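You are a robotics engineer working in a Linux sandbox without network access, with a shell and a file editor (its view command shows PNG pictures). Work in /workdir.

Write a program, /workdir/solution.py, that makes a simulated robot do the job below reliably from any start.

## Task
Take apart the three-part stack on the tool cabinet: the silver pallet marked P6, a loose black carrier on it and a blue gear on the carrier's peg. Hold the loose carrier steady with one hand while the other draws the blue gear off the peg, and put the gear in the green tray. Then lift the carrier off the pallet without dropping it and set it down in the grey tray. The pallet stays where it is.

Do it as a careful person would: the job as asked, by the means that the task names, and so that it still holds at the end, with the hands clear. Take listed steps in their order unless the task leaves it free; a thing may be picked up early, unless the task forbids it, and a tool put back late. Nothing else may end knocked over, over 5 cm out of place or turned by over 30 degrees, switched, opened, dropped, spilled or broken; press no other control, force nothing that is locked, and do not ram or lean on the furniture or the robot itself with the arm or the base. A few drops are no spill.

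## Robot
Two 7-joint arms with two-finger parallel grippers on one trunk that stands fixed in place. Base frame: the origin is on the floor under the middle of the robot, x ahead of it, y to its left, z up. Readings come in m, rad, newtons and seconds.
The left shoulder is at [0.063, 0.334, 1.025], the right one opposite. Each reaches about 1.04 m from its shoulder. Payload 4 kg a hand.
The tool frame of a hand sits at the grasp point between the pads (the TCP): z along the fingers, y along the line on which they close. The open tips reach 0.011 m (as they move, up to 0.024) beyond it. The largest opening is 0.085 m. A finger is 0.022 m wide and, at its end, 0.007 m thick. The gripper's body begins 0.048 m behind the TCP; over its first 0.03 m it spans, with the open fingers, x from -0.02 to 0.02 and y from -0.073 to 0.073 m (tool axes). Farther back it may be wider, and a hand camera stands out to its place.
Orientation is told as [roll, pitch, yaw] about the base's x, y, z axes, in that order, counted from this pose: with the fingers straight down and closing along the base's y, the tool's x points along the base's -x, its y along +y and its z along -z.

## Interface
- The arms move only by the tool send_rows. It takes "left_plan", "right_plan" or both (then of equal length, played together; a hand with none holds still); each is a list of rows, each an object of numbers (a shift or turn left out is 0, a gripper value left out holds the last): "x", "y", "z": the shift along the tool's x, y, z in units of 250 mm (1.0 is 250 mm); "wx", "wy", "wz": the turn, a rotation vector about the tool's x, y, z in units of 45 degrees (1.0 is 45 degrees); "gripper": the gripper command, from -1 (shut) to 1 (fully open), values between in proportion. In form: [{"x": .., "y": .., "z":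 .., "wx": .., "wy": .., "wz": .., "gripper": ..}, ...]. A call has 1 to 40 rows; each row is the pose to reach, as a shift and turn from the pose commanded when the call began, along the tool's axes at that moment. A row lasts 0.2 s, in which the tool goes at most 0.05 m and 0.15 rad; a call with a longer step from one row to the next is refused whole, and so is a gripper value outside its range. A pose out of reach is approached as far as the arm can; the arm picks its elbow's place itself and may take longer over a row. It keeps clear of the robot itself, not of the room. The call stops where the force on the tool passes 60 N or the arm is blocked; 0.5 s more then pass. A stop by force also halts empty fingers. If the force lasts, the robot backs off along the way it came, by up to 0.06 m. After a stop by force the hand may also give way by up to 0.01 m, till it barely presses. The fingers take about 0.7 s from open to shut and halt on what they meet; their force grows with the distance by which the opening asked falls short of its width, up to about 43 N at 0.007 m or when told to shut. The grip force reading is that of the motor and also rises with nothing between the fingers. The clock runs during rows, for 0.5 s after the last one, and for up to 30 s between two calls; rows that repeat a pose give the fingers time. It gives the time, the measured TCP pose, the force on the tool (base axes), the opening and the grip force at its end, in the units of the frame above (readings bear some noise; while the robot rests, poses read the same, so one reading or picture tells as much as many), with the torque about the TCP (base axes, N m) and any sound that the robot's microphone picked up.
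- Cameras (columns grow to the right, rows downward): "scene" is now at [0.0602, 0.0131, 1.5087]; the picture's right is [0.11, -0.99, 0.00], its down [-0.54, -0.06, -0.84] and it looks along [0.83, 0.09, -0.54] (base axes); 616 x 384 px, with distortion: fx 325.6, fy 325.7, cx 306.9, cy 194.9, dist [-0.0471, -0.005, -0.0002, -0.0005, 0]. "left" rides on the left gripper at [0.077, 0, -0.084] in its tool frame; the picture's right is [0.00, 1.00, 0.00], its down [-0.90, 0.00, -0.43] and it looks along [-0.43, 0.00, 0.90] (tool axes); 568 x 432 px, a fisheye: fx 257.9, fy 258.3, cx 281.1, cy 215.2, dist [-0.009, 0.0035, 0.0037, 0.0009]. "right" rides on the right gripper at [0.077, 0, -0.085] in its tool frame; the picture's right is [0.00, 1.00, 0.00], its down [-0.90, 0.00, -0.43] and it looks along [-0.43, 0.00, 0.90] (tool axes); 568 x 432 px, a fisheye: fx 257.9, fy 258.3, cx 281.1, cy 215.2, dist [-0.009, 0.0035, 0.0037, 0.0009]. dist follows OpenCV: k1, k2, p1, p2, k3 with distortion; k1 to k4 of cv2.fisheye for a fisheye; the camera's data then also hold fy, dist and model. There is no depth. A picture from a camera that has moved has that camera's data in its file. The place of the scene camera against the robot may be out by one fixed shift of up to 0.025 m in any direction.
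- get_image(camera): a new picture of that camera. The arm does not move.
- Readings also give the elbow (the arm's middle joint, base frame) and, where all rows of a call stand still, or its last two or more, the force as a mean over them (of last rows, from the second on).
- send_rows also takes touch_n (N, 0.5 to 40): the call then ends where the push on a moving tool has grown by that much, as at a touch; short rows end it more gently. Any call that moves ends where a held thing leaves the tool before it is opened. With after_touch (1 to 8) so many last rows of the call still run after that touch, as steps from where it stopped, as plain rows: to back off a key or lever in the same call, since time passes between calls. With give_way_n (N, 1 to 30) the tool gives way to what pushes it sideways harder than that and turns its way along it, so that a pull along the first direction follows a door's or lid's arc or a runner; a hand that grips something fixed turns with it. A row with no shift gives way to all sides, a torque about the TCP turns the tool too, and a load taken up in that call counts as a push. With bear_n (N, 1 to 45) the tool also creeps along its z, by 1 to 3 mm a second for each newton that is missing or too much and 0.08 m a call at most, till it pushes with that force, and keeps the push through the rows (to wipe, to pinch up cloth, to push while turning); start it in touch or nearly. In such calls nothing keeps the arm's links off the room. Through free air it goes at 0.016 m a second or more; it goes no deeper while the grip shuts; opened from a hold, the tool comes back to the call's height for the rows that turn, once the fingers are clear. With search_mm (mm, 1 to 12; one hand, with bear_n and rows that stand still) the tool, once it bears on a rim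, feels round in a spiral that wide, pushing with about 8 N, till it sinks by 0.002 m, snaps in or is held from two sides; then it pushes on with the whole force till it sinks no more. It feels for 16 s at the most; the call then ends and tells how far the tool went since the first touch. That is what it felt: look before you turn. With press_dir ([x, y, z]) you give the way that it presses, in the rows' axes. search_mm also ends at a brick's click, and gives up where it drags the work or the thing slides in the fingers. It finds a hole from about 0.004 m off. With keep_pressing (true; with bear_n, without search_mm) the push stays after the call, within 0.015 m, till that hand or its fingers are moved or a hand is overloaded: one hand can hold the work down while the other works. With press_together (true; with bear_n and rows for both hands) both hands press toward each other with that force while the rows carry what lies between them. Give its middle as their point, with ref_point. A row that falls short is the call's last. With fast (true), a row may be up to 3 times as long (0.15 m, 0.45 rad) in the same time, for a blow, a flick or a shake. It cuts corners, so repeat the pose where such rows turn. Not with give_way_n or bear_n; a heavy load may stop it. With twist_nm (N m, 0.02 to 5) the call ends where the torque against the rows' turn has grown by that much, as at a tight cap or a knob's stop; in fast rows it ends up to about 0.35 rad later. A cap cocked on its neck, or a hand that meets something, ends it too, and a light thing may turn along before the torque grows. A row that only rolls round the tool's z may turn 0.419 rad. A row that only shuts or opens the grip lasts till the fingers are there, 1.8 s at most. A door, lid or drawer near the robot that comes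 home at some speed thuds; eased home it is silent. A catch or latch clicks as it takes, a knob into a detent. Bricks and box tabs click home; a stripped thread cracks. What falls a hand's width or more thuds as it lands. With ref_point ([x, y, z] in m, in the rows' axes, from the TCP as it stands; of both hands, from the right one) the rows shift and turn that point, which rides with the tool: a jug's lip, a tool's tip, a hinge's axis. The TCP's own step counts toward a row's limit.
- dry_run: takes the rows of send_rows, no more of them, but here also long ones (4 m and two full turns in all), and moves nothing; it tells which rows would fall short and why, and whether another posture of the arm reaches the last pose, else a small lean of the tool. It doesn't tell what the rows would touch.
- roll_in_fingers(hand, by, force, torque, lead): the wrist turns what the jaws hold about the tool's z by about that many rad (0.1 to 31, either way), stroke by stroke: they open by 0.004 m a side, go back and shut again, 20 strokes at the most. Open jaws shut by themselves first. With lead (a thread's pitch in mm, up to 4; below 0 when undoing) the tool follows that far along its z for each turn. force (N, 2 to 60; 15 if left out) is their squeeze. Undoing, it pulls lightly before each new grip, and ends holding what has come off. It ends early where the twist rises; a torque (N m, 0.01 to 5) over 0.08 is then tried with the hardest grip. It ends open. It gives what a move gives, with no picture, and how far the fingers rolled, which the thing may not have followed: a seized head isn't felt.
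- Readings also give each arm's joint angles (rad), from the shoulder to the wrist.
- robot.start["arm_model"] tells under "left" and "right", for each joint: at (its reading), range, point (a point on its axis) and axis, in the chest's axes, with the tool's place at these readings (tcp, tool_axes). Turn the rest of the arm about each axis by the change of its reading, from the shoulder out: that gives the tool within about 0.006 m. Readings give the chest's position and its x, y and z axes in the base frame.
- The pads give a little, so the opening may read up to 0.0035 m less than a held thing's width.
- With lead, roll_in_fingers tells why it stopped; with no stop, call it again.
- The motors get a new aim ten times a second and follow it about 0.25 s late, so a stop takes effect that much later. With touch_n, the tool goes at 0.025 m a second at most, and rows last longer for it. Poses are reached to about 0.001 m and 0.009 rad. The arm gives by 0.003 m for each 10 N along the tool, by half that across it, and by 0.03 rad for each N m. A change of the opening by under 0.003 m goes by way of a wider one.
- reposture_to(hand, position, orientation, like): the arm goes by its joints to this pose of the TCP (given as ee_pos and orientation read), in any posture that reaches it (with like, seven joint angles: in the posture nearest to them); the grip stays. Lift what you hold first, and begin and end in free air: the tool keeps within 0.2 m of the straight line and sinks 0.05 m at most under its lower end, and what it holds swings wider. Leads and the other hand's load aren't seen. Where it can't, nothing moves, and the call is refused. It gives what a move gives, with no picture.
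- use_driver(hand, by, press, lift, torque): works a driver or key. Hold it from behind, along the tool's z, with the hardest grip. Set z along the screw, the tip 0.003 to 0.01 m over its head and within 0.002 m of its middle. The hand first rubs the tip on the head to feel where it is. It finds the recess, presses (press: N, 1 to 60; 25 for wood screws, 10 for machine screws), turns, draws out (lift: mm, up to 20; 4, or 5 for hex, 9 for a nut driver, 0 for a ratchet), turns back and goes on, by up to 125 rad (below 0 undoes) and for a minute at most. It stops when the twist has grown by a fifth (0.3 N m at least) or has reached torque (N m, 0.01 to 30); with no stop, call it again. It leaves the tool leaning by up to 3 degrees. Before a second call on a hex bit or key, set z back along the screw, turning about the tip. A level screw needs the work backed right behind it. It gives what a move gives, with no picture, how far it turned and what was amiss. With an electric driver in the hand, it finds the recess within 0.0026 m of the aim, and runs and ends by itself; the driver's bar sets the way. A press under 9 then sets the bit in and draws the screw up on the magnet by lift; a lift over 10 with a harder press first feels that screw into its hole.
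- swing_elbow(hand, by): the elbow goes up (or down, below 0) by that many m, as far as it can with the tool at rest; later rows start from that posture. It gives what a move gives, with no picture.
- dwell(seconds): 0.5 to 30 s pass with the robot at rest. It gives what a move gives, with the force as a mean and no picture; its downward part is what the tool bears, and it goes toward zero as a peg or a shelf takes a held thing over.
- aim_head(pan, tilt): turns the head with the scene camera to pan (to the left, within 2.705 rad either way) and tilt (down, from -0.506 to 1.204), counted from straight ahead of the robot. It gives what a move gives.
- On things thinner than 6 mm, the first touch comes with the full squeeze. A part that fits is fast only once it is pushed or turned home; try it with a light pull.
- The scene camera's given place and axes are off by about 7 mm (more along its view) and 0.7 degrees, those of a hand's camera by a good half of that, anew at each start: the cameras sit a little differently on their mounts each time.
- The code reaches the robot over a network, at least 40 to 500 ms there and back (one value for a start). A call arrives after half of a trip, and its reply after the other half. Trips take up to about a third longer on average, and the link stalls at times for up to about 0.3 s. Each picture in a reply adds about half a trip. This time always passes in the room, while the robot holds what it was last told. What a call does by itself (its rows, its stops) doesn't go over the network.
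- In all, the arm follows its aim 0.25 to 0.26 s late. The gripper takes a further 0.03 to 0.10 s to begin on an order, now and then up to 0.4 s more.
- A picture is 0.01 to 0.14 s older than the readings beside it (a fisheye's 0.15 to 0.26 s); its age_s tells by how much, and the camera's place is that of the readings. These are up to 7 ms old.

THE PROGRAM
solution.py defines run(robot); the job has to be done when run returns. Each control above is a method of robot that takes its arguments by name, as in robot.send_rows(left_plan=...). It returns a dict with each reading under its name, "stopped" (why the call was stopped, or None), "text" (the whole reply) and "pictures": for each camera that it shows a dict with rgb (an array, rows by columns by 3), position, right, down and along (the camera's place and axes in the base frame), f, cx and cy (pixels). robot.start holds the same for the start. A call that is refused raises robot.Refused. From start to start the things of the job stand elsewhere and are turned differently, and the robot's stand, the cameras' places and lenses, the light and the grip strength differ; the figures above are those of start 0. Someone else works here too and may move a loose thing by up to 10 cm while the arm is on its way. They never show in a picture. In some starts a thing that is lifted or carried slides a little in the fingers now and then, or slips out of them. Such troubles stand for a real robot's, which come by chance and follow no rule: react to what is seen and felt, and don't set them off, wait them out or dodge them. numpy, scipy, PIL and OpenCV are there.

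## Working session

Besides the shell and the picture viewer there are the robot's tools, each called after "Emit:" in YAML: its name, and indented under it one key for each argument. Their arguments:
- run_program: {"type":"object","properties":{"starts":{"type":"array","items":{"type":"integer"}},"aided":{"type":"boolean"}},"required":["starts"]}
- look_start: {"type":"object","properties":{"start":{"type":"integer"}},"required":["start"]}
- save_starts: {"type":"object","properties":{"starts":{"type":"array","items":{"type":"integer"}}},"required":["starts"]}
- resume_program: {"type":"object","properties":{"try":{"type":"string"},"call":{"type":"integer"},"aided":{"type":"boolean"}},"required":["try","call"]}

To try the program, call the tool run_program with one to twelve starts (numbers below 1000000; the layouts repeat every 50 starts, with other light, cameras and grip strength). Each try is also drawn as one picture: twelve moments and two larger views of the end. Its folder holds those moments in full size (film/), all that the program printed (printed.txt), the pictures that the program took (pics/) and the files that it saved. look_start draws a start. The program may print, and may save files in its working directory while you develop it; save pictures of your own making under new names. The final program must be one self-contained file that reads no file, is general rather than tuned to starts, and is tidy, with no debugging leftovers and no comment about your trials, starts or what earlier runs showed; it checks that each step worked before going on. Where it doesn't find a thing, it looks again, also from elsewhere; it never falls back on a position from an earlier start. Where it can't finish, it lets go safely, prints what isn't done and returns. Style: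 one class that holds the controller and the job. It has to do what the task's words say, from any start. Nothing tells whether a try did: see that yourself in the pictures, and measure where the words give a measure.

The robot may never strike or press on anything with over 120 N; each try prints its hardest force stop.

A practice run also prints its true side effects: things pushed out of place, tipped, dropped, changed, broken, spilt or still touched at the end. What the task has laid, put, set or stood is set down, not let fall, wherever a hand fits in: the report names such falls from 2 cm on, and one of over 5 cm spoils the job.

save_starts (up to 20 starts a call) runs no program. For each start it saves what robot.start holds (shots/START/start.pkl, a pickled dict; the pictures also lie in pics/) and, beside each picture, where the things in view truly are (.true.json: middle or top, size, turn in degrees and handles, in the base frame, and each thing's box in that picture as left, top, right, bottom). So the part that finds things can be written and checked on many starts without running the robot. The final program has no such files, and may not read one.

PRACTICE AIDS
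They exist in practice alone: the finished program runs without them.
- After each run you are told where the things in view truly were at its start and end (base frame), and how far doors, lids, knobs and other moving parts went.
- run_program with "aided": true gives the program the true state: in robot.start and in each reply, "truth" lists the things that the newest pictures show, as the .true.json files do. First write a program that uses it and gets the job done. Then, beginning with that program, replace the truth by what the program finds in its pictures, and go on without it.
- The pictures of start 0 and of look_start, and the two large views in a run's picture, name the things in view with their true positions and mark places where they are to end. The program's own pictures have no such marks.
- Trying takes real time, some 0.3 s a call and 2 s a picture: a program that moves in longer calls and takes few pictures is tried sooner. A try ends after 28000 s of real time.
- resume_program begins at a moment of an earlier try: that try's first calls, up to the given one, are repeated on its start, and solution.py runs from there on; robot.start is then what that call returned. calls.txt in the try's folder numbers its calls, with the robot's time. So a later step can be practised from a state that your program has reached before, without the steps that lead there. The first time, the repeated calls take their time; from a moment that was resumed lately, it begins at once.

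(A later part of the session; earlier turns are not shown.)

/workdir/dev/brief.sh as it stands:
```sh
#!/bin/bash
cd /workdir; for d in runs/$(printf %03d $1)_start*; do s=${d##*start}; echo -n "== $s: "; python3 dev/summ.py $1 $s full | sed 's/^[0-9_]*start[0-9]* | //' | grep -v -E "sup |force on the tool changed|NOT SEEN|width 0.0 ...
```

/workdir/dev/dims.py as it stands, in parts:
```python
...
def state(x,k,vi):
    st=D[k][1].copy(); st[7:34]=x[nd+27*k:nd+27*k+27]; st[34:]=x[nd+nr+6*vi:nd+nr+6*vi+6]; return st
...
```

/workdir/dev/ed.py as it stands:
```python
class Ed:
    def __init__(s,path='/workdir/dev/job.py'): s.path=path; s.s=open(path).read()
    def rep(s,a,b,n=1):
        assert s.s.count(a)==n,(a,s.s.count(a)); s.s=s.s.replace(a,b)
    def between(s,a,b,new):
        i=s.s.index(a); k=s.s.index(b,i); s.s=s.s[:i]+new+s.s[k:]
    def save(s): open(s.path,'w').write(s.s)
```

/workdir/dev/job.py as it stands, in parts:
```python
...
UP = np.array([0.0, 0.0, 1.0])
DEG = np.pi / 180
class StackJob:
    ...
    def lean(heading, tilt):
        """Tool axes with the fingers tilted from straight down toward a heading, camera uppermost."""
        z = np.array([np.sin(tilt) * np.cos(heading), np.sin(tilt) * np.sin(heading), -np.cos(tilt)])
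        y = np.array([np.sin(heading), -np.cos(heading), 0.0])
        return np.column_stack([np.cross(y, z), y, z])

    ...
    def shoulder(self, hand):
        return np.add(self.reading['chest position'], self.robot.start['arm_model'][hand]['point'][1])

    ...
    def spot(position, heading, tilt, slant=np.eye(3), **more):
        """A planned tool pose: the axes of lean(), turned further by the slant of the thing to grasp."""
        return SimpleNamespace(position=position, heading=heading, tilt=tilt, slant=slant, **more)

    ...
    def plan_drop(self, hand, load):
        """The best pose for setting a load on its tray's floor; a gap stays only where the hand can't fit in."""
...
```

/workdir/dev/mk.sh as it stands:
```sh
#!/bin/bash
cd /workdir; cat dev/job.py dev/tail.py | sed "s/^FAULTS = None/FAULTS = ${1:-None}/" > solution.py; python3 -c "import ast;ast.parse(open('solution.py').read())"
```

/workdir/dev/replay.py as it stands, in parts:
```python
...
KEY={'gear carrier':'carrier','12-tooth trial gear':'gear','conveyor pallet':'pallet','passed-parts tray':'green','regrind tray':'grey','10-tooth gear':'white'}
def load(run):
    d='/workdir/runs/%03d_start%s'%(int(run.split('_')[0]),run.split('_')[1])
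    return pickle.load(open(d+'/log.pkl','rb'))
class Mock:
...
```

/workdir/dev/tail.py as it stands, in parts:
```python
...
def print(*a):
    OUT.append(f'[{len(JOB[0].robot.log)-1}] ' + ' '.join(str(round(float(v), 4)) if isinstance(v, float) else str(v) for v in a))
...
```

Emit:
run_program:
  starts: [58312,93463,27570,64021,18822,70973,45224,81675,39126,52777,96528,13079]

```text
start 58312: the program ran to its end; ended at 200 s after 91 calls; force stops 0; side effects: none; picture: runs/018_start58312/film.png
truly, at the start (base frame, m): gear carrier middle [0.781, 0.05, 1.01], turned 0.0 degrees; 12-tooth trial gear middle [0.781, 0.05, 1.02], turned 0.0 degrees
truly, at the end (base frame, m): gear carrier middle [0.865, -0.161, 0.976], turned -36.0 degrees; 12-tooth trial gear middle [0.805, 0.241, 0.982], turned -5.0 degrees; good tray top [0.793, 0.253, 0.964], turned -175.0 degrees; regrind tray top [0.864, -0.157, 0.964], turned -168.0 degrees; passed-parts tray middle [0.793, 0.253, 0.995], turned -175.0 degrees
truly, parts that move: top tool cabinet drawer slides from 0 (shut) to 375 (open) mm: 0 at the start, 0 to 0 on the way, 0 at the end; second tool cabinet drawer slides from 0 (shut) to 375 (open) mm: 0 at the start, 0 to 0 on the way, 0 at the end; third tool cabinet drawer slides from 0 (shut) to 375 (open) mm: 0 at the start, 0 to 0 on the way, 0 at the end

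start 93463: the program ran to its end; ended at 201 s after 92 calls; force stops 0; side effects: none; picture: runs/018_start93463/film.png
truly, at the start (base frame, m): gear carrier middle [0.736, 0.05, 1.01], turned 0.0 degrees; 12-tooth trial gear middle [0.736, 0.05, 1.02], turned 0.0 degrees; regrind tray middle [0.687, -0.155, 0.995], turned -4.0 degrees; passed-parts tray middle [0.706, 0.28, 0.995], turned 0.0 degrees
truly, at the end (base frame, m): gear carrier middle [0.688, -0.155, 0.976], turned -53.0 degrees; 12-tooth trial gear middle [0.718, 0.266, 0.982], turned -7.0 degrees; good tray top [0.706, 0.28, 0.964], turned 0.0 degrees; regrind tray top [0.687, -0.155, 0.964], turned -4.0 degrees; passed-parts tray middle [0.706, 0.28, 0.995], turned 0.0 degrees; regrind tray middle [0.687, -0.155, 0.995], turned -4.0 degrees
truly, parts that move: top tool cabinet drawer slides from 0 (shut) to 375 (open) mm: 0 at the start, 0 to 0 on the way, 0 at the end; second tool cabinet drawer slides from 0 (shut) to 375 (open) mm: 0 at the start, 0 to 0 on the way, 0 at the end; third tool cabinet drawer slides from 0 (shut) to 375 (open) mm: 0 at the start, 0 to 0 on the way, 0 at the end

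start 27570: the program ran to its end; ended at 188 s after 91 calls; force stops 0; side effects: none; picture: runs/018_start27570/film.png
truly, at the start (base frame, m): gear carrier middle [0.818, -0.05, 1.01], turned 0.0 degrees; 12-tooth trial gear middle [0.818, -0.05, 1.02], turned 0.0 degrees; good tray top [0.829, 0.148, 0.964], turned -32.0 degrees
truly, at the end (base frame, m): gear carrier middle [0.759, -0.258, 0.976], turned -15.0 degrees; 12-tooth trial gear middle [0.841, 0.159, 0.982], turned 75.0 degrees; good tray top [0.829, 0.148, 0.964], turned -32.0 degrees; regrind tray top [0.758, -0.265, 0.964], turned 86.0 degrees; regrind tray middle [0.758, -0.265, 0.995], turned 86.0 degrees; passed-parts tray middle [0.829, 0.148, 0.995], turned -32.0 degrees
truly, parts that move: top tool cabinet drawer slides from 0 (shut) to 375 (open) mm: 0 at the start, 0 to 0 on the way, 0 at the end; second tool cabinet drawer slides from 0 (shut) to 375 (open) mm: 0 at the start, 0 to 0 on the way, 0 at the end; third tool cabinet drawer slides from 0 (shut) to 375 (open) mm: 0 at the start, 0 to 0 on the way, 0 at the end

start 64021: the program ran to its end; ended at 188 s after 96 calls; force stops 0; side effects: none; picture: runs/018_start64021/film.png
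truly, at the start (base frame, m): gear carrier middle [0.828, 0.05, 1.01], turned 0.0 degrees; 12-tooth trial gear middle [0.828, 0.05, 1.02], turned 0.0 degrees; regrind tray top [0.75, -0.155, 0.964], turned -107.0 degrees
truly, at the end (base frame, m): gear carrier middle [0.772, -0.142, 0.976], turned -16.0 degrees; 12-tooth trial gear middle [0.905, 0.296, 0.982], turned 38.0 degrees; good tray top [0.932, 0.3, 0.964], turned 4.0 degrees; regrind tray top [0.75, -0.155, 0.964], turned -107.0 degrees; regrind tray middle [0.75, -0.155, 0.995], turned -107.0 degrees
truly, parts that move: top tool cabinet drawer slides from 0 (shut) to 375 (open) mm: 0 at the start, 0 to 0 on the way, 0 at the end; second tool cabinet drawer slides from 0 (shut) to 375 (open) mm: 0 at the start, 0 to 0 on the way, 0 at the end; third tool cabinet drawer slides from 0 (shut) to 375 (open) mm: 0 at the start, 0 to 0 on the way, 0 at the end

start 18822: the program ran to its end; ended at 190 s after 91 calls; force stops 0; side effects: none; picture: runs/018_start18822/film.png
truly, at the start (base frame, m): gear carrier middle [0.85, 0.08, 1.01], turned 0.0 degrees; 12-tooth trial gear middle [0.85, 0.08, 1.02], turned 0.0 degrees; good tray top [0.807, 0.277, 0.964], turned 6.0 degrees; regrind tray top [0.839, -0.088, 0.964], turned -93.0 degrees
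truly, at the end (base frame, m): gear carrier middle [0.863, -0.067, 0.976], turned -2.0 degrees; 12-tooth trial gear middle [0.819, 0.263, 0.982], turned -11.0 degrees; good tray top [0.807, 0.277, 0.964], turned 6.0 degrees; regrind tray top [0.839, -0.088, 0.964], turned -93.0 degrees; passed-parts tray middle [0.807, 0.277, 0.995], turned 6.0 degrees
truly, parts that move: top tool cabinet drawer slides from 0 (shut) to 375 (open) mm: 0 at the start, 0 to 0 on the way, 0 at the end; second tool cabinet drawer slides from 0 (shut) to 375 (open) mm: 0 at the start, 0 to 0 on the way, 0 at the end; third tool cabinet drawer slides from 0 (shut) to 375 (open) mm: 0 at the start, 0 to 0 on the way, 0 at the end

start 70973: the program ran to its end; ended at 181 s after 94 calls; force stops 0; side effects: none; picture: runs/018_start70973/film.png
truly, at the start (base frame, m): gear carrier middle [0.729, 0.0, 1.01], turned 0.0 degrees; 12-tooth trial gear middle [0.729, 0.0, 1.02], turned 0.0 degrees; regrind tray middle [0.724, -0.204, 0.995], turned -40.0 degrees; passed-parts tray middle [0.729, 0.203, 0.995], turned 20.0 degrees; conveyor pallet middle [0.729, 0.0, 0.989], turned 0.0 degrees
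truly, at the end (base frame, m): gear carrier middle [0.726, -0.207, 0.976], turned 13.0 degrees; 12-tooth trial gear middle [0.743, 0.194, 0.982], turned 10.0 degrees; good tray top [0.729, 0.203, 0.964], turned 20.0 degrees; regrind tray top [0.724, -0.204, 0.964], turned -40.0 degrees; regrind tray middle [0.724, -0.204, 0.995], turned -40.0 degrees; passed-parts tray middle [0.729, 0.203, 0.995], turned 20.0 degrees
truly, parts that move: top tool cabinet drawer slides from 0 (shut) to 375 (open) mm: 0 at the start, 0 to 0 on the way, 0 at the end; second tool cabinet drawer slides from 0 (shut) to 375 (open) mm: 0 at the start, 0 to 0 on the way, 0 at the end; third tool cabinet drawer slides from 0 (shut) to 375 (open) mm: 0 at the start, 0 to 0 on the way, 0 at the end

start 45224: the program ran to its end; ended at 203 s after 92 calls; force stops 0; side effects: none; picture: runs/018_start45224/film.png
truly, at the start (base frame, m): gear carrier middle [0.8, -0.022, 1.01], turned 0.0 degrees; 12-tooth trial gear middle [0.8, -0.022, 1.02], turned 0.0 degrees
truly, at the end (base frame, m): gear carrier middle [0.876, -0.225, 0.976], turned -48.0 degrees; 12-tooth trial gear middle [0.85, 0.175, 0.982], turned 33.0 degrees; good tray top [0.834, 0.179, 0.964], turned -81.0 degrees; regrind tray top [0.879, -0.223, 0.964], turned 4.0 degrees; passed-parts tray middle [0.834, 0.179, 0.995], turned -81.0 degrees
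truly, parts that move: top tool cabinet drawer slides from 0 (shut) to 375 (open) mm: 0 at the start, 0 to 0 on the way, 0 at the end; second tool cabinet drawer slides from 0 (shut) to 375 (open) mm: 0 at the start, 0 to 0 on the way, 0 at the end; third tool cabinet drawer slides from 0 (shut) to 375 (open) mm: 0 at the start, 0 to 0 on the way, 0 at the end

start 81675: the program ran to its end; ended at 189 s after 91 calls; force stops 0; side effects: none; picture: runs/018_start81675/film.png
truly, at the start (base frame, m): gear carrier middle [0.785, -0.05, 1.01], turned 0.0 degrees; 12-tooth trial gear middle [0.785, -0.05, 1.02], turned 0.0 degrees; good tray top [0.764, 0.153, 0.964], turned 20.0 degrees
truly, at the end (base frame, m): gear carrier middle [0.874, -0.3, 0.976], turned -19.0 degrees; 12-tooth trial gear middle [0.782, 0.143, 0.982], turned 3.0 degrees; good tray top [0.764, 0.153, 0.964], turned 20.0 degrees; regrind tray top [0.895, -0.3, 0.964], turned -91.0 degrees; passed-parts tray middle [0.764, 0.153, 0.995], turned 20.0 degrees; regrind tray middle [0.895, -0.3, 0.995], turned -91.0 degrees
truly, parts that move: top tool cabinet drawer slides from 0 (shut) to 375 (open) mm: 0 at the start, 0 to 0 on the way, 0 at the end; second tool cabinet drawer slides from 0 (shut) to 375 (open) mm: 0 at the start, 0 to 0 on the way, 0 at the end; third tool cabinet drawer slides from 0 (shut) to 375 (open) mm: 0 at the start, 0 to 0 on the way, 0 at the end

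start 39126: the program ran to its end; ended at 182 s after 91 calls; force stops 0; side effects: none; picture: runs/018_start39126/film.png
truly, at the start (base frame, m): gear carrier middle [0.8, -0.028, 1.01], turned 0.0 degrees; 12-tooth trial gear middle [0.8, -0.028, 1.02], turned 0.0 degrees; good tray top [0.727, 0.183, 0.964], turned 162.0 degrees
truly, at the end (base frame, m): gear carrier middle [0.769, -0.251, 0.976], turned -11.0 degrees; 12-tooth trial gear middle [0.743, 0.194, 0.982], turned 88.0 degrees; good tray top [0.727, 0.183, 0.964], turned 162.0 degrees; regrind tray top [0.77, -0.258, 0.964], turned 90.0 degrees; regrind tray middle [0.77, -0.258, 0.995], turned 90.0 degrees; passed-parts tray middle [0.727, 0.183, 0.995], turned 162.0 degrees
truly, parts that move: top tool cabinet drawer slides from 0 (shut) to 375 (open) mm: 0 at the start, 0 to 0 on the way, 0 at the end; second tool cabinet drawer slides from 0 (shut) to 375 (open) mm: 0 at the start, 0 to 0 on the way, 0 at the end; third tool cabinet drawer slides from 0 (shut) to 375 (open) mm: 0 at the start, 0 to 0 on the way, 0 at the end

start 52777: the program ran to its end; ended at 188 s after 95 calls; force stops 0; side effects: none; picture: runs/018_start52777/film.png
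truly, at the start (base frame, m): gear carrier middle [0.777, 0.05, 1.01], turned 0.0 degrees; 12-tooth trial gear middle [0.777, 0.05, 1.02], turned 0.0 degrees; good tray top [0.706, 0.232, 0.964], turned 167.0 degrees; regrind tray top [0.66, -0.131, 0.964], turned -83.0 degrees; regrind tray middle [0.66, -0.131, 0.995], turned -83.0 degrees; passed-parts tray middle [0.706, 0.232, 0.995], turned 167.0 degrees
truly, at the end (base frame, m): gear carrier middle [0.66, -0.122, 0.976], turned -10.0 degrees; 12-tooth trial gear middle [0.718, 0.244, 0.982], turned 88.0 degrees; good tray top [0.706, 0.232, 0.964], turned 167.0 degrees; regrind tray top [0.66, -0.131, 0.964], turned -83.0 degrees; passed-parts tray middle [0.706, 0.232, 0.995], turned 167.0 degrees; regrind tray middle [0.66, -0.131, 0.995], turned -83.0 degrees
truly, parts that move: top tool cabinet drawer slides from 0 (shut) to 375 (open) mm: 0 at the start, 0 to 0 on the way, 0 at the end; second tool cabinet drawer slides from 0 (shut) to 375 (open) mm: 0 at the start, 0 to 0 on the way, 0 at the end; third tool cabinet drawer slides from 0 (shut) to 375 (open) mm: 0 at the start, 0 to 0 on the way, 0 at the end

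start 96528: the program ran to its end; ended at 198 s after 91 calls; force stops 0; side effects: none; picture: runs/018_start96528/film.png
truly, at the start (base frame, m): gear carrier middle [0.8, 0.033, 1.01], turned 0.0 degrees; 12-tooth trial gear middle [0.8, 0.033, 1.02], turned 0.0 degrees; regrind tray middle [0.674, -0.208, 0.995], turned 4.0 degrees
truly, at the end (base frame, m): gear carrier middle [0.688, -0.211, 0.976], turned -71.0 degrees; 12-tooth trial gear middle [0.759, 0.2, 0.982], turned -13.0 degrees; good tray top [0.749, 0.216, 0.964], turned 178.0 degrees; regrind tray top [0.674, -0.208, 0.964], turned 4.0 degrees; regrind tray middle [0.674, -0.208, 0.995], turned 4.0 degrees; passed-parts tray middle [0.749, 0.216, 0.995], turned 178.0 degrees
truly, parts that move: top tool cabinet drawer slides from 0 (shut) to 375 (open) mm: 0 at the start, 0 to 0 on the way, 0 at the end; second tool cabinet drawer slides from 0 (shut) to 375 (open) mm: 0 at the start, 0 to 0 on the way, 0 at the end; third tool cabinet drawer slides from 0 (shut) to 375 (open) mm: 0 at the start, 0 to 0 on the way, 0 at the end

start 13079: the program ran to its end; ended at 179 s after 91 calls; force stops 0; side effects: none; picture: runs/018_start13079/film.png
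truly, at the start (base frame, m): gear carrier middle [0.721, -0.05, 1.01], turned 0.0 degrees; 12-tooth trial gear middle [0.721, -0.05, 1.02], turned 0.0 degrees; good tray top [0.748, 0.109, 0.964], turned 178.0 degrees
truly, at the end (base frame, m): gear carrier middle [0.739, -0.259, 0.976], turned 11.0 degrees; 12-tooth trial gear middle [0.759, 0.094, 0.982], turned -10.0 degrees; good tray top [0.748, 0.109, 0.964], turned 179.0 degrees; regrind tray top [0.736, -0.258, 0.964], turned -44.0 degrees; regrind tray middle [0.736, -0.258, 0.995], turned -44.0 degrees; passed-parts tray middle [0.748, 0.109, 0.995], turned 179.0 degrees; conveyor pallet middle [0.721, -0.05, 0.989], turned 0.0 degrees
truly, parts that move: top tool cabinet drawer slides from 0 (shut) to 375 (open) mm: 0 at the start, 0 to 0 on the way, 0 at the end; second tool cabinet drawer slides from 0 (shut) to 375 (open) mm: 0 at the start, 0 to 0 on the way, 0 at the end; third tool cabinet drawer slides from 0 (shut) to 375 (open) mm: 0 at the start, 0 to 0 on the way, 0 at the end
```

```bash
cd /workdir; dev/brief.sh 18 | sed -E 's/\[[0-9]+\] (gear|carrier) at [^;]*;//g'; grep -h "NOT SEEN" runs/018*/out.txt | cut -d' ' -f2- | sort | uniq -c
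```

```text
== 13079: [91] DONE;
== 18822: [25] pick gear -45/38 merit 7.9;[36] drop -56/34 merit 9.3 gap 0;[42] feel 0.0084;[63] pick carrier 28/42 merit 8.5;[91] DONE;
== 27570: [25] pick gear -45/40 merit 7.5;[42] feel 0.0085;[91] DONE;
== 39126: [25] pick gear -45/34 merit 9.5;[91] DONE;
== 45224: [74] drop -12/30 merit 12.5 gap 0;[92] DONE;
== 52777: [95] DONE;
== 58312: [91] DONE;
== 64021: [25] pick gear -45/36 merit -4.9;[36] drop -6/30 merit -4.4 gap 24;[85] feel 0.0028;[96] DONE;
== 70973: [94] DONE;
== 81675: [74] drop 2/26 merit 12.6 gap 0;[91] DONE;
== 93463: [92] DONE;
== 96528: [91] DONE;
      1 NOT SEEN left green
     14 NOT SEEN right grey
```

```bash
cd /workdir && cat > /tmp/a.py <<'EOF'
import sys; sys.path.insert(0,'dev')
from replay import *
for d in sorted(glob.glob('runs/01[0267]_start*/log.pkl'))+['runs/014_start61/log.pkl','runs/014_start63/log.pkl']:
    log,ev=pickle.load(open(d,'rb')); seen={}; out=[]
    for i,(n,k,rep) in enumerate(log):
        if not isinstance(rep,dict): continue
        for t in rep.get('truth',[]):
            key=KEY.get(t['name'])
            if key in('green','grey','pallet','white') and 'centre' in t:
                c=(*t['centre'],t['yaw'])
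                if key in seen and c!=seen[key]: out.append(f'{i}:{key}{(np.subtract(c,seen[key])*[1e3,1e3,1e3,1]).round().astype(int)}')
                seen[key]=c
    if out: print(d[5:-8],' '.join(out)[:230])
EOF
python3 /tmp/a.py
cat > dev/grid.py <<'EOF'
import sys,os; os.environ['OMP_NUM_THREADS']=os.environ['OPENBLAS_NUM_THREADS']='1'; sys.path.insert(0,'/workdir/dev')
from replay import *
from multiprocessing import Pool
log,ev=load('18_64021'); log=log[:1]
class Stop(Exception): pass
def one(a):
    sx,sy,x,dy,yaw=a; j=StackJob(Mock(log)); j.hand_for={'gear':'left','carrier':'right'}
    j.state[1:16]=[sx,sy,0,x,sy+dy,yaw*DEG,x,sy-dy,-yaw*DEG,sx,sy,0,0.037,0,0]
    j.withdraw=j.hold_carrier=lambda *a:None
    def stop(hand,pick,*a): raise Stop(pick)
    j.close_in=stop; out=[]
    j.aim['right']=(np.array([sx-0.07,sy,1.012]),j.lean(0,76*DEG))
    for f,hand in ((j.draw_gear,'left'),(j.lift_carrier,'right')):
        try: f()
        except Stop as s:
            d=j.plan_drop(hand,s.args[0]); out.append('--' if d is None else '%2.0f'%abs((0.09+d.early-d.hover)*1e3))
        except j.Trouble: out.append('XX')
        j.aim['left']=(j.shoulder('left')+[0.45,0.05,0.17],j.lean(0,0.4))
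    return '/'.join(out)
if __name__=='__main__':
  yaws=range(0,180,20)
  with Pool(2) as P:
    for sx,sy,x,dy in [(0.75,0,0.9,0.22),(0.75,0,0.93,0.22),(0.75,0,0.96,0.25),(0.85,0.05,0.93,0.24),(0.85,-0.05,0.96,0.24),(0.88,0.08,0.88,0.22),(0.7,-0.08,0.63,0.22),(0.7,0.1,0.63,0.22)]:
        print(sx,sy,x,dy,P.map(one,[(sx,sy,x,dy,y) for y in yaws],1),flush=True)
EOF
time python3 dev/grid.py | tr -d "',"
```

```text
010_start11 70:grey[0 0 0 1]
012_start29 42:green[0 0 0 1]
017_start68 63:green[1 0 0 0]
014_start61 77:grey[0 0 0 1]
0.75 0 0.9 0.22 [ 7/ 0  0/ 0  0/ 0  0/ 0  0/ 0  0/ 0  0/ 0  0/ 0  7/ 0]
0.75 0 0.93 0.22 [24/ 0 14/ 0 14/ 0  7/ 7  7/ 7  7/ 7 14/ 7  7/ 0 24/ 0]
0.75 0 0.96 0.25 [24/ 7 24/ 7 24/14 24/14 14/14 14/14 24/14 24/14 24/ 7]
0.85 0.05 0.93 0.24 [24/ 0 14/ 0  7/ 7  7/14  7/14  7/14  7/14 14/ 7 14/ 0]
0.85 -0.05 0.96 0.24 [34/ 7 24/ 7 24/14 24/14 24/14 24/14 24/14 24/14 34/ 7]
0.88 0.08 0.88 0.22 [ 7/ 0  0/ 0  0/ 0  0/ 0  0/ 7  0/ 7  0/ 7  0/ 0  7/ 0]
0.7 -0.08 0.63 0.22 [ 0/ 0  0/ 0  0/ 0  0/ 0  0/ 0  0/ 0  0/ 0  0/ 0  0/ 0]
0.7 0.1 0.63 0.22 [ 0/ 0  0/ 0  0/ 0  0/ 0  0/ 0  0/ 0  0/ 0  0/ 0  0/ 0]
real	2m53.115s
user	5m22.504s
sys	0m0.249s
```

```bash
cd /workdir && python3 - <<'EOF'
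import sys; sys.path.insert(0,'dev')
from ed import Ed
e=Ed()
e.rep("""        grasps = [self.spot(seat + 0.033 * UP, heading, tilt, depth=0.033, cost=0.002 * tilt)
                  for tilt in np.arange(26, 53, 2) * DEG]
""","""        grasps = []
        for shallow, tilt in product((0.0, 0.009), np.arange(26, 53, 2) * DEG):
            offset = 0.033 * UP - shallow * self.lean(heading, tilt)[:, 2]
            grasps.append(self.spot(seat + offset, heading, tilt, depth=offset[2], cost=0.002 * tilt + 0.35 * shallow))
""")
e.save()
EOF
sed -i 's/for sx,sy,x,dy in \[.*\]:/for sx,sy,x,dy in [(0.75,0,0.9,0.22),(0.75,0,0.93,0.22),(0.85,-0.05,0.96,0.24)]:/' dev/grid.py; python3 dev/grid.py | tr -d "',"; dev/mk.sh
```

```text
0.75 0 0.9 0.22 [ 7/ 0  0/ 0  0/ 0  0/ 0  0/ 0  0/ 0  0/ 0  0/ 0  0/ 0]
0.75 0 0.93 0.22 [24/ 0  7/ 0  7/ 0  0/ 7  0/ 7  0/ 7  0/ 7  0/ 0 24/ 0]
0.85 -0.05 0.96 0.24 [24/ 7 14/ 7 14/14 14/14 14/14 14/14 14/14 14/14 24/ 7]
```

Emit:
run_program:
  starts: [71,58,121,104]
  aided: true

```text
start 71: the program ran to its end; ended at 181 s after 90 calls; force stops 0; side effects: none; picture: runs/019_start71/film.png
truly, at the start (base frame, m): gear carrier middle [0.828, 0.05, 1.01], turned 0.0 degrees; 12-tooth trial gear middle [0.828, 0.05, 1.02], turned 0.0 degrees; regrind tray top [0.75, -0.155, 0.964], turned -107.0 degrees; regrind tray middle [0.75, -0.155, 0.995], turned -107.0 degrees
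truly, at the end (base frame, m): gear carrier middle [0.774, -0.142, 0.976], turned -16.0 degrees; 12-tooth trial gear middle [0.899, 0.288, 0.982], turned 31.0 degrees; good tray top [0.932, 0.3, 0.964], turned 4.0 degrees; regrind tray top [0.75, -0.155, 0.964], turned -107.0 degrees; regrind tray middle [0.75, -0.155, 0.995], turned -107.0 degrees
truly, parts that move: top tool cabinet drawer slides from 0 (shut) to 375 (open) mm: 0 at the start, 0 to 0 on the way, 0 at the end; second tool cabinet drawer slides from 0 (shut) to 375 (open) mm: 0 at the start, 0 to 0 on the way, 0 at the end; third tool cabinet drawer slides from 0 (shut) to 375 (open) mm: 0 at the start, 0 to 0 on the way, 0 at the end

start 58: the program ran to its end; ended at 188 s after 91 calls; force stops 0; side effects: none; picture: runs/019_start58/film.png
truly, at the start (base frame, m): gear carrier middle [0.79, -0.05, 1.01], turned 0.0 degrees; 12-tooth trial gear middle [0.79, -0.05, 1.02], turned 0.0 degrees
truly, at the end (base frame, m): gear carrier middle [0.926, -0.288, 0.976], turned -15.0 degrees; 12-tooth trial gear middle [0.895, 0.19, 0.982], turned 12.0 degrees; good tray top [0.915, 0.205, 0.964], turned -1.0 degrees; regrind tray top [0.945, -0.291, 0.964], turned -89.0 degrees
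truly, parts that move: top tool cabinet drawer slides from 0 (shut) to 375 (open) mm: 0 at the start, 0 to 0 on the way, 0 at the end; second tool cabinet drawer slides from 0 (shut) to 375 (open) mm: 0 at the start, 0 to 0 on the way, 0 at the end; third tool cabinet drawer slides from 0 (shut) to 375 (open) mm: 0 at the start, 0 to 0 on the way, 0 at the end

start 121: the program ran to its end; ended at 193 s after 90 calls; force stops 0; side effects: none; picture: runs/019_start121/film.png
truly, at the start (base frame, m): gear carrier middle [0.828, 0.05, 1.01], turned 0.0 degrees; 12-tooth trial gear middle [0.828, 0.05, 1.02], turned 0.0 degrees; regrind tray middle [0.75, -0.155, 0.995], turned -107.0 degrees
truly, at the end (base frame, m): gear carrier middle [0.772, -0.141, 0.976], turned -12.0 degrees; 12-tooth trial gear middle [0.898, 0.287, 0.982], turned 31.0 degrees; good tray top [0.932, 0.3, 0.964], turned 4.0 degrees; regrind tray top [0.75, -0.155, 0.964], turned -107.0 degrees; regrind tray middle [0.75, -0.155, 0.995], turned -107.0 degrees
truly, parts that move: top tool cabinet drawer slides from 0 (shut) to 375 (open) mm: 0 at the start, 0 to 0 on the way, 0 at the end; second tool cabinet drawer slides from 0 (shut) to 375 (open) mm: 0 at the start, 0 to 0 on the way, 0 at the end; third tool cabinet drawer slides from 0 (shut) to 375 (open) mm: 0 at the start, 0 to 0 on the way, 0 at the end

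start 104: the program ran to its end; ended at 192 s after 96 calls; force stops 0; side effects: none; picture: runs/019_start104/film.png
truly, at the start (base frame, m): gear carrier middle [0.822, -0.05, 1.01], turned 0.0 degrees; 12-tooth trial gear middle [0.822, -0.05, 1.02], turned 0.0 degrees; good tray top [0.823, 0.142, 0.964], turned -177.0 degrees
truly, at the end (base frame, m): gear carrier middle [0.897, -0.249, 0.976], turned -15.0 degrees; 12-tooth trial gear middle [0.836, 0.125, 0.982], turned -13.0 degrees; good tray top [0.823, 0.142, 0.964], turned -177.0 degrees; regrind tray top [0.908, -0.255, 0.964], turned 83.0 degrees; passed-parts tray middle [0.823, 0.142, 0.995], turned -177.0 degrees
truly, parts that move: top tool cabinet drawer slides from 0 (shut) to 375 (open) mm: 0 at the start, 0 to 0 on the way, 0 at the end; second tool cabinet drawer slides from 0 (shut) to 375 (open) mm: 0 at the start, 0 to 0 on the way, 0 at the end; third tool cabinet drawer slides from 0 (shut) to 375 (open) mm: 0 at the start, 0 to 0 on the way, 0 at the end
```

```bash
cd /workdir && dev/brief.sh 19; grep -h -E "width 0.06|feel" runs/019_start71/out.txt | tr '\n' ' '
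```

```text
== 104: [25] pick gear -45/40 merit 7.4;[54] gear err [4, -2, -2] z 0.982 tilt 0;[65] carrier err [0, -1, -1] z 1.01 tilt 0;[93] carrier err [-1, -1, 2] z 0.976 tilt 0;[96] DONE;
== 121: [25] pick gear -45/34 merit -3.4;[36] drop -14/32 merit 0.4 gap 14;[53] gear err [6, -1, -4] z 0.982 tilt 0;[62] carrier err [0, 0, 0] z 1.01 tilt 0;[87] carrier err [-1, 0, 2] z 0.976 tilt 0;[90] DONE;
== 58: [25] pick gear -45/34 merit -2.9;[36] drop -33/34 merit 1.1 gap 7;[53] gear err [4, -1, -4] z 0.982 tilt 0;[62] carrier err [-1, 0, -1] z 1.01 tilt 0;[74] drop 7/34 merit 12.0 gap 0;[88] carrier err [-2, 1, 2] z 0.976 tilt 0;[91] DONE;
== 71: [25] pick gear -45/34 merit -3.4;[36] drop -14/32 merit 0.4 gap 14;[53] gear err [6, -1, -3] z 0.982 tilt 0;[62] carrier err [0, -1, -1] z 1.01 tilt 0;[73] drop 11/38 merit 12.1 gap 0;[87] carrier err [-1, -2, 3] z 0.976 tilt 0;[90] DONE;
[23] feel 0.0057 [33] feel 0.0 [34] width 0.0672 [41] feel 0.0 [70] feel 0.0 [79] feel 0.0045 
```

```bash
cd /workdir && wc dev/job.py && sed -n 1,330p dev/job.py
```

```text
  952  5892 52116 dev/job.py
"""Take apart a pallet / carrier / gear stack with two arms.

One hand pinches the carrier's near tab while the other draws the gear off the
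peg and sets it in the green tray; the carrier is then lifted by its peg and set
in the grey tray. Things are located by fitting their outlines to the pictures,
in a filter that also learns how each camera sits on its mount. After any
trouble the hands withdraw, everything is looked at again and the step is redone.
"""
from itertools import product
from types import SimpleNamespace

import cv2
import numpy as np
from scipy.ndimage import map_coordinates
from scipy.optimize import least_squares
from scipy.spatial.transform import Rotation

UP = np.array([0.0, 0.0, 1.0])
DEG = np.pi / 180


class StackJob:
    # The things, in m; heights count from the cabinet's top.
    CABINET_HEIGHT = 0.96
    PALLET_HALF, BUMPER_HALF, PALLET_TOP = (0.077, 0.067), (0.101, 0.067), 0.037
    PIN_OFFSET, PIN_RADIUS, PIN_TOP = 0.05, 0.005, 0.058
    PLATE_HALF, TAB_HALF, PLATE_THICK = (0.041, 0.030), (0.063, 0.016), 0.005
    PEG_RADIUS, PEG_LENGTH = 0.009, 0.02
    GEAR_RADIUS, GEAR_HEIGHT = 0.034, 0.037
    TRAY_HALF, TRAY_INNER, TRAY_RIM, TRAY_FLOOR = (0.1038, 0.0738), (0.096, 0.066), 0.07, 0.004
    ROUNDING = 0.0015  # a rounded edge shows this much under the top face
    TRAY_FOR = {'gear': 'green', 'carrier': 'grey'}
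    TRIES = 8

    # The robot.
    FINGERS_DOWN = np.diag([-1.0, 1.0, -1.0])
    OPEN, RELEASE, WRIST_TO_TCP, WRIST_REACH = 0.085, 0.008, 0.31, 0.727
    SIDE, OTHER = {'left': 1, 'right': -1}, {'left': 'right', 'right': 'left'}
    ELBOW_UP = [0.1, 0.3, -0.1, 1.4, -0.1, 1.0, 0.2]
    WRIST_LOW = [0.5, 0.6, -0.2, 1.85, -1.1, -0.95, 0.3]

    # The filter's state: the cabinet's height; x, y and yaw of each thing, for the carrier also its height
    # and slant; each camera's turn, shift and edge bloom; and the shake of the present picture.
    SLOT = {'top': slice(0, 1), 'pallet': slice(1, 4), 'green': slice(4, 7), 'grey': slice(7, 10),
            'carrier': slice(10, 16), 'scene': slice(16, 23), 'left': slice(23, 30), 'right': slice(30, 37),
            'shake': slice(37, 43)}
    UNKNOWN = [0.1, 0.1, 0.5, 0.02, 0.2, 0.2]
    SEATED = [0.002, 0.002, 0.03, 1e-4, 1e-3, 1e-3]
    SHAKE = [0.0015] * 3 + [0.0004] * 3

    class Trouble(Exception):
        """A step didn't go as planned."""

    def __init__(self, robot):
        self.robot = robot
        self.reading = dict(robot.start)
        self.aim = {hand: self.pose(hand) for hand in self.SIDE}
        self.load = {hand: None for hand in self.SIDE}
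        self.hand_for = {}
        self.gear = None  # the gear's middle and slant, once it is off the peg
        self.carrier_seated = True
        self.found = set()
        self.state, self.cov = np.zeros(self.SLOT['shake'].stop), None
        self.doubt_all()

    # ------------------------------------------------------------------ geometry

    @staticmethod
    def turn(yaw):
        return Rotation.from_rotvec([0, 0, yaw]).as_matrix()

    @staticmethod
    def lean(heading, tilt):
        """Tool axes with the fingers tilted from straight down toward a heading, camera uppermost."""
        z = np.array([np.sin(tilt) * np.cos(heading), np.sin(tilt) * np.sin(heading), -np.cos(tilt)])
        y = np.array([np.sin(heading), -np.cos(heading), 0.0])
        return np.column_stack([np.cross(y, z), y, z])

    @staticmethod
    def tip_reach(width):
        """How far the finger tips stand beyond the TCP at this opening."""
        return np.sqrt(0.0575 ** 2 - (width / 2 - 0.0057) ** 2) - 0.033

    @staticmethod
    def prism(corners, low, high, gap=0.007):
        """Points on the sides of a polygon drawn out along the third axis."""
        corners = np.array(corners, float)
        ring = np.vstack([np.linspace(a, b, int(np.linalg.norm(b - a) / gap) + 2)[:-1]
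                          for a, b in zip(corners, np.roll(corners, -1, 0))])
        return np.vstack([np.column_stack([ring, np.full(len(ring), level)])
                          for level in np.linspace(low, high, int((high - low) / gap) + 2)])

    @staticmethod
    def box(half_x, half_y):
        return [(half_x, half_y), (-half_x, half_y), (-half_x, -half_y), (half_x, -half_y)]

    @classmethod
    def cylinder(cls, radius, low, high):
        angles = np.arange(24) * 15 * DEG
        return cls.prism(radius * np.column_stack([np.cos(angles), np.sin(angles)]), low, high, 0.01)

    @classmethod
    def hand_lumps(cls, width):
        """The gripper as convex lumps of points in the tool frame; the last four lie behind its camera."""
        tip, half, shut = cls.tip_reach(width), width / 2, 1 - width / cls.OPEN

        def lump(corners, low, high):
            return cls.prism(corners, low, high)[:, [2, 0, 1]]

        pad = lump([(half, tip), (half + 0.007, tip), (half + 0.009, tip - 0.038), (half, tip - 0.038)], -0.011, 0.011)
        outer_link = lump([(half + 0.007, tip - 0.028), (half + 0.031, tip - 0.048),
                           (0.069 - 0.007 * shut, 0.024 * shut - 0.09), (0.035, -0.092), (half + 0.005, tip - 0.05)],
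                          -0.014, 0.014)
        inner_link = lump([(half + 0.003, tip - 0.039), (half + 0.014, tip - 0.042), (0.02, -0.08), (0.007, -0.075)],
                          -0.02, 0.02)
        palm = lump([(-0.02, -0.063), (0.02, -0.063), (0.043, -0.078), (0.043, -0.1), (-0.043, -0.1), (-0.043, -0.078)],
                    -0.03, 0.03)
        plug = lump(np.add(cls.box(0.013, 0.019), (0, -0.106)), -0.056, -0.03)
        camera = lump(np.add(cls.box(0.013, 0.016), (0, -0.096)), 0.067, 0.099)
        visor = lump(np.add(cls.box(0.047, 0.015), (0, -0.155)), 0.039, 0.075)
        fingers = [part * [1, side, 1] for part in (pad, outer_link, inner_link) for side in (1, -1)]
        return fingers + [palm, plug, cls.cylinder(0.038, -0.2, -0.1), camera, visor]

    @classmethod
    def carrier_corners(cls):
        (px, py), (tx, ty) = cls.PLATE_HALF, cls.TAB_HALF
        end = [(px, -py), (px, -ty), (tx, -ty), (tx, ty), (px, ty), (px, py)]
        return end + [(-x, -y) for x, y in end]

    def place(self, name, height=0.0, state=None):
        """The point this high over the middle of a thing's underside, and the thing's axes."""
        state = self.state if state is None else state
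        x, y, yaw, lift, roll, pitch = np.append(state[self.SLOT[name]], [0, 0, 0])[:6]
        axes = Rotation.from_euler('zxy', [yaw, roll, pitch]).as_matrix()
        return np.array([x, y, state[0] + lift]) + height * axes[:, 2], axes

    def seat(self, state=None):
        """The gear's pose while it sits on the peg."""
        return np.append(self.place('carrier', self.PLATE_THICK + self.GEAR_HEIGHT / 2, state)[0], [0, 0])

    def gear_points(self, pose):
        points = self.cylinder(self.GEAR_RADIUS, -self.GEAR_HEIGHT / 2, self.GEAR_HEIGHT / 2)
        return Rotation.from_rotvec([*pose[3:], 0]).apply(points) + pose[:3]

    def ground(self, points, margin):
        """The height of what stands under each point: the cabinet, the pallet with its pins, or a tray."""
        blocks = [('pallet', 0, np.add(self.BUMPER_HALF, margin), self.PALLET_TOP),
                  ('pallet', self.PIN_OFFSET, self.PIN_RADIUS + margin, self.PIN_TOP)]
        for tray in self.TRAY_FOR.values():
            blocks += [(tray, 0, np.add(self.TRAY_HALF, margin), self.TRAY_RIM),
                       (tray, 0, np.subtract(self.TRAY_INNER, margin), self.TRAY_FLOOR)]
        heights = np.zeros(len(points))
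        for name, offset, half, top in blocks:
            middle, frame = self.place(name)
            heights[(np.abs(np.abs((points - middle) @ frame[:, :2]) - (offset, 0)) < half).all(1)] = top
        return self.state[0] + heights

    def shoulder(self, hand):
        return np.add(self.reading['chest position'], self.robot.start['arm_model'][hand]['point'][1])

    def heading(self, hand, point):
        way = point - self.shoulder(hand)
        return np.arctan2(way[1], way[0])

    def reaches(self, hand, position, way):
        return np.linalg.norm(position - self.WRIST_TO_TCP * way - self.shoulder(hand), axis=-1) < self.WRIST_REACH

    @staticmethod
    def spot(position, heading, tilt, slant=np.eye(3), **more):
        """A planned tool pose: the axes of lean(), turned further by the slant of the thing to grasp."""
        return SimpleNamespace(position=position, heading=heading, tilt=tilt, slant=slant, **more)

    def over(self, hand, spot, height):
        """The pose this high over a planned one, tilted further where the reach asks for that."""
        position = spot.position + height * UP
        for tilt in spot.tilt + np.arange(0, 30, 0.5) * DEG:
            axes = spot.slant @ self.lean(spot.heading, tilt)
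            if self.reaches(hand, position, axes[:, 2]):
                break
        return position, axes

    # -------------------------------------------------------------------- motion

    def call(self, control, **arguments):
        reply = getattr(self.robot, control)(**arguments)
        self.reading.update(reply)
        return reply

    def pose(self, hand):
        turn = Rotation.from_euler('xyz', self.reading[hand + '_orientation']).as_matrix()
        return np.array(self.reading[hand + '_ee_pos'], float), turn @ self.FINGERS_DOWN

    def width(self, hand):
        return self.reading[hand + '_width']

    def settle(self, hand):
        """Wait till a hand has come to rest; tell whether that is where it was sent."""
        position, axes = self.aim[hand]
        before = np.full(3, np.inf)
        for _ in range(4):
            at = self.pose(hand)[0]
            if np.linalg.norm(at - position) < 0.003 or np.linalg.norm(at - before) < 0.0005:
                break
            before = at
            self.call('dwell', seconds=0.5)
        at, facing = self.pose(hand)
        return np.linalg.norm(at - position) < 0.008 and Rotation.from_matrix(facing.T @ axes).magnitude() < 0.04

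    def send(self, hand, poses, width=None, **options):
        """Send one row a pose; tell whether the last one was reached."""
        arrived = True
        while poses and arrived:
            origin, axes = self.aim[hand]
            rows = []
            for position, turned in poses[:40]:
                shift = axes.T @ (position - origin) / 0.25
                turn = Rotation.from_matrix(axes.T @ turned).as_rotvec() / (45 * DEG)
                rows.append(dict(zip(('x', 'y', 'z', 'wx', 'wy', 'wz'), map(float, [*shift, *turn]))))
                if width is not None:
                    rows[-1]['gripper'] = float(np.clip(2 * width / self.OPEN - 1, -1, 1))
            reply = self.call('send_rows', **{hand + '_plan': rows}, **options)
            self.aim[hand], poses = (position, turned), poses[40:]
            arrived = not reply['stopped'] and 'out of reach' not in reply['text'] and self.settle(hand)
            if not arrived:
                self.call('dwell', seconds=0.5)
                self.aim[hand] = self.pose(hand)
            self.check_load(hand)
        return arrived

    def check_load(self, hand):
        load = self.load[hand]
        if load and self.width(hand) < load.width / 2:
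            self.unload(hand)
            raise self.Trouble(f'the {load.part} slipped out of the fingers')

    def unload(self, hand):
        """Note that a hand's load has left it, and now lies somewhere about under it."""
        part, self.load[hand] = self.load[hand].part, None
        x, y, _ = self.pose(hand)[0]
        if part == 'gear':
            self.gear = np.array([x, y, self.state[0] + self.GEAR_HEIGHT, 0, 0])
        else:
            self.found.discard('carrier')
            self.forget(self.state, self.cov, 'carrier', [x, y, 0, 0, 0, 0], self.UNKNOWN)

    @staticmethod
    def line(start, end, step, ease=True):
        """Poses on the straight way between two, at most a step apart."""
        turn = Rotation.from_matrix(start[1].T @ end[1]).as_rotvec()
        count = max(np.linalg.norm(end[0] - start[0]) / step, np.linalg.norm(turn) / min(0.14, 5 * step))
        shares = np.linspace(0, 1, int(count * (1.5 if ease else 1)) + 2)[1:]
        if ease:
            shares = shares ** 2 * (3 - 2 * shares)
        return [(start[0] + share * (end[0] - start[0]), start[1] @ Rotation.from_rotvec(share * turn).as_matrix())
                for share in shares]

    def move(self, hand, position, axes, width=None, step=0.04):
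        return self.send(hand, self.line(self.aim[hand], (position, axes), step) + [(position, axes)], width)

    def go(self, hand, position, axes, width=None, step=0.04):
        """A move that has to get there."""
        if not self.move(hand, position, axes, width, step):
            raise self.Trouble(f'the {hand} hand did not get to {np.round(position, 3)}')

    def feel(self, hand, position, axes, slow):
        """Go toward a pose, over the last stretch slowly, and stop at a touch; tell how far is left."""
        poses = [pose for count, pose in enumerate(self.line(self.aim[hand], (position, axes), 0.0016, False), 1)
                 if count % 3 == 0 or np.linalg.norm(pose[0] - position) < slow]
        if self.send(hand, poses, touch_n=3.5):
            return 0.0
        return np.linalg.norm(position - self.pose(hand)[0])

    def grip(self, hand, width):
        self.send(hand, [self.aim[hand]] * 3, width)
        return self.width(hand)

    def swing(self, hand, position, axes, posture):
        """Go through free air to a pose, in a given posture of the arm."""
        angles = Rotation.from_matrix(axes @ self.FINGERS_DOWN).as_euler('xyz')
        try:
            self.call('reposture_to', hand=hand, position=position.tolist(), orientation=angles.tolist(), like=posture)
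            self.call('dwell', seconds=0.5)
        except self.robot.Refused:
            self.go(hand, position, axes)
        self.aim[hand] = self.pose(hand)
        if np.linalg.norm(self.aim[hand][0] - position) > 0.02:
            raise self.Trouble(f'the {hand} arm did not get to {np.round(position, 3)}')

    def rise(self, hand, height):
        """Go straight up till the TCP is that high over the cabinet's top."""
        position, axes = self.aim[hand]
        heading, tilt = np.arctan2(axes[1, 2], axes[0, 2]), np.arccos(np.clip(-axes[2, 2], -1, 1))
        here = self.spot(position, heading, tilt, axes @ self.lean(heading, tilt).T)
        way = self.state[0] + height - position[2]
        if way > 0.002:
            self.move(hand, *self.over(hand, here, way), step=0.015)

    def withdraw(self, hand):
        """Take an empty hand off the things and out of the scene camera's view of them."""
        position = self.shoulder(hand) + [0.45, 0.05 * self.SIDE[hand], 0.17]
        if np.linalg.norm(self.pose(hand)[0] - position) > 0.02:
            if self.pose(hand)[0][2] < self.state[0] + 0.1:
                self.grip(hand, self.width(hand) + self.RELEASE)
            self.rise(hand, 0.18)
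            self.swing(hand, position, self.lean(0.0, 25 * DEG), self.ELBOW_UP)

    # -------------------------------------------------------------------- seeing

    def project(self, view, points, state=None):
        state = self.state if state is None else state
        picture = view.picture
        fix = state[self.SLOT[view.camera]][:6] + state[self.SLOT['shake']]
        shift = fix[3:] if view.camera == 'scene' else fix[3:] @ view.axes
        local = (points - picture['position'] - shift) @ view.axes.T @ Rotation.from_rotvec(fix[:3]).as_matrix()
        x, y, z = np.moveaxis(local, -1, 0)
        k, radius = picture['dist'], np.hypot(x, y) + 1e-9
        angle = np.arctan2(radius, z)
        if picture['model'] == 'fisheye':
            scale = angle * np.polyval([k[3], k[2], k[1], k[0], 1], angle ** 2) / radius
            u, v = x * scale, y * scale
        else:
            x, y = x / np.maximum(z, 1e-3), y / np.maximum(z, 1e-3)
            square = np.minimum(x * x + y * y, 2.5)
            scale = np.polyval([k[4], k[1], k[0], 1], square)
            u = x * scale + 2 * k[2] * x * y + k[3] * (square + 2 * x * x)
            v = y * scale + 2 * k[3] * x * y + k[2] * (square + 2 * y * y)
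        pixels = np.stack([picture['f'] * u + picture['cx'], picture['fy'] * v + picture['cy']], -1)
        return np.where((angle < 1.4)[..., None], pixels, -1e4)

    def shadow(self, view, lumps, margin):
```

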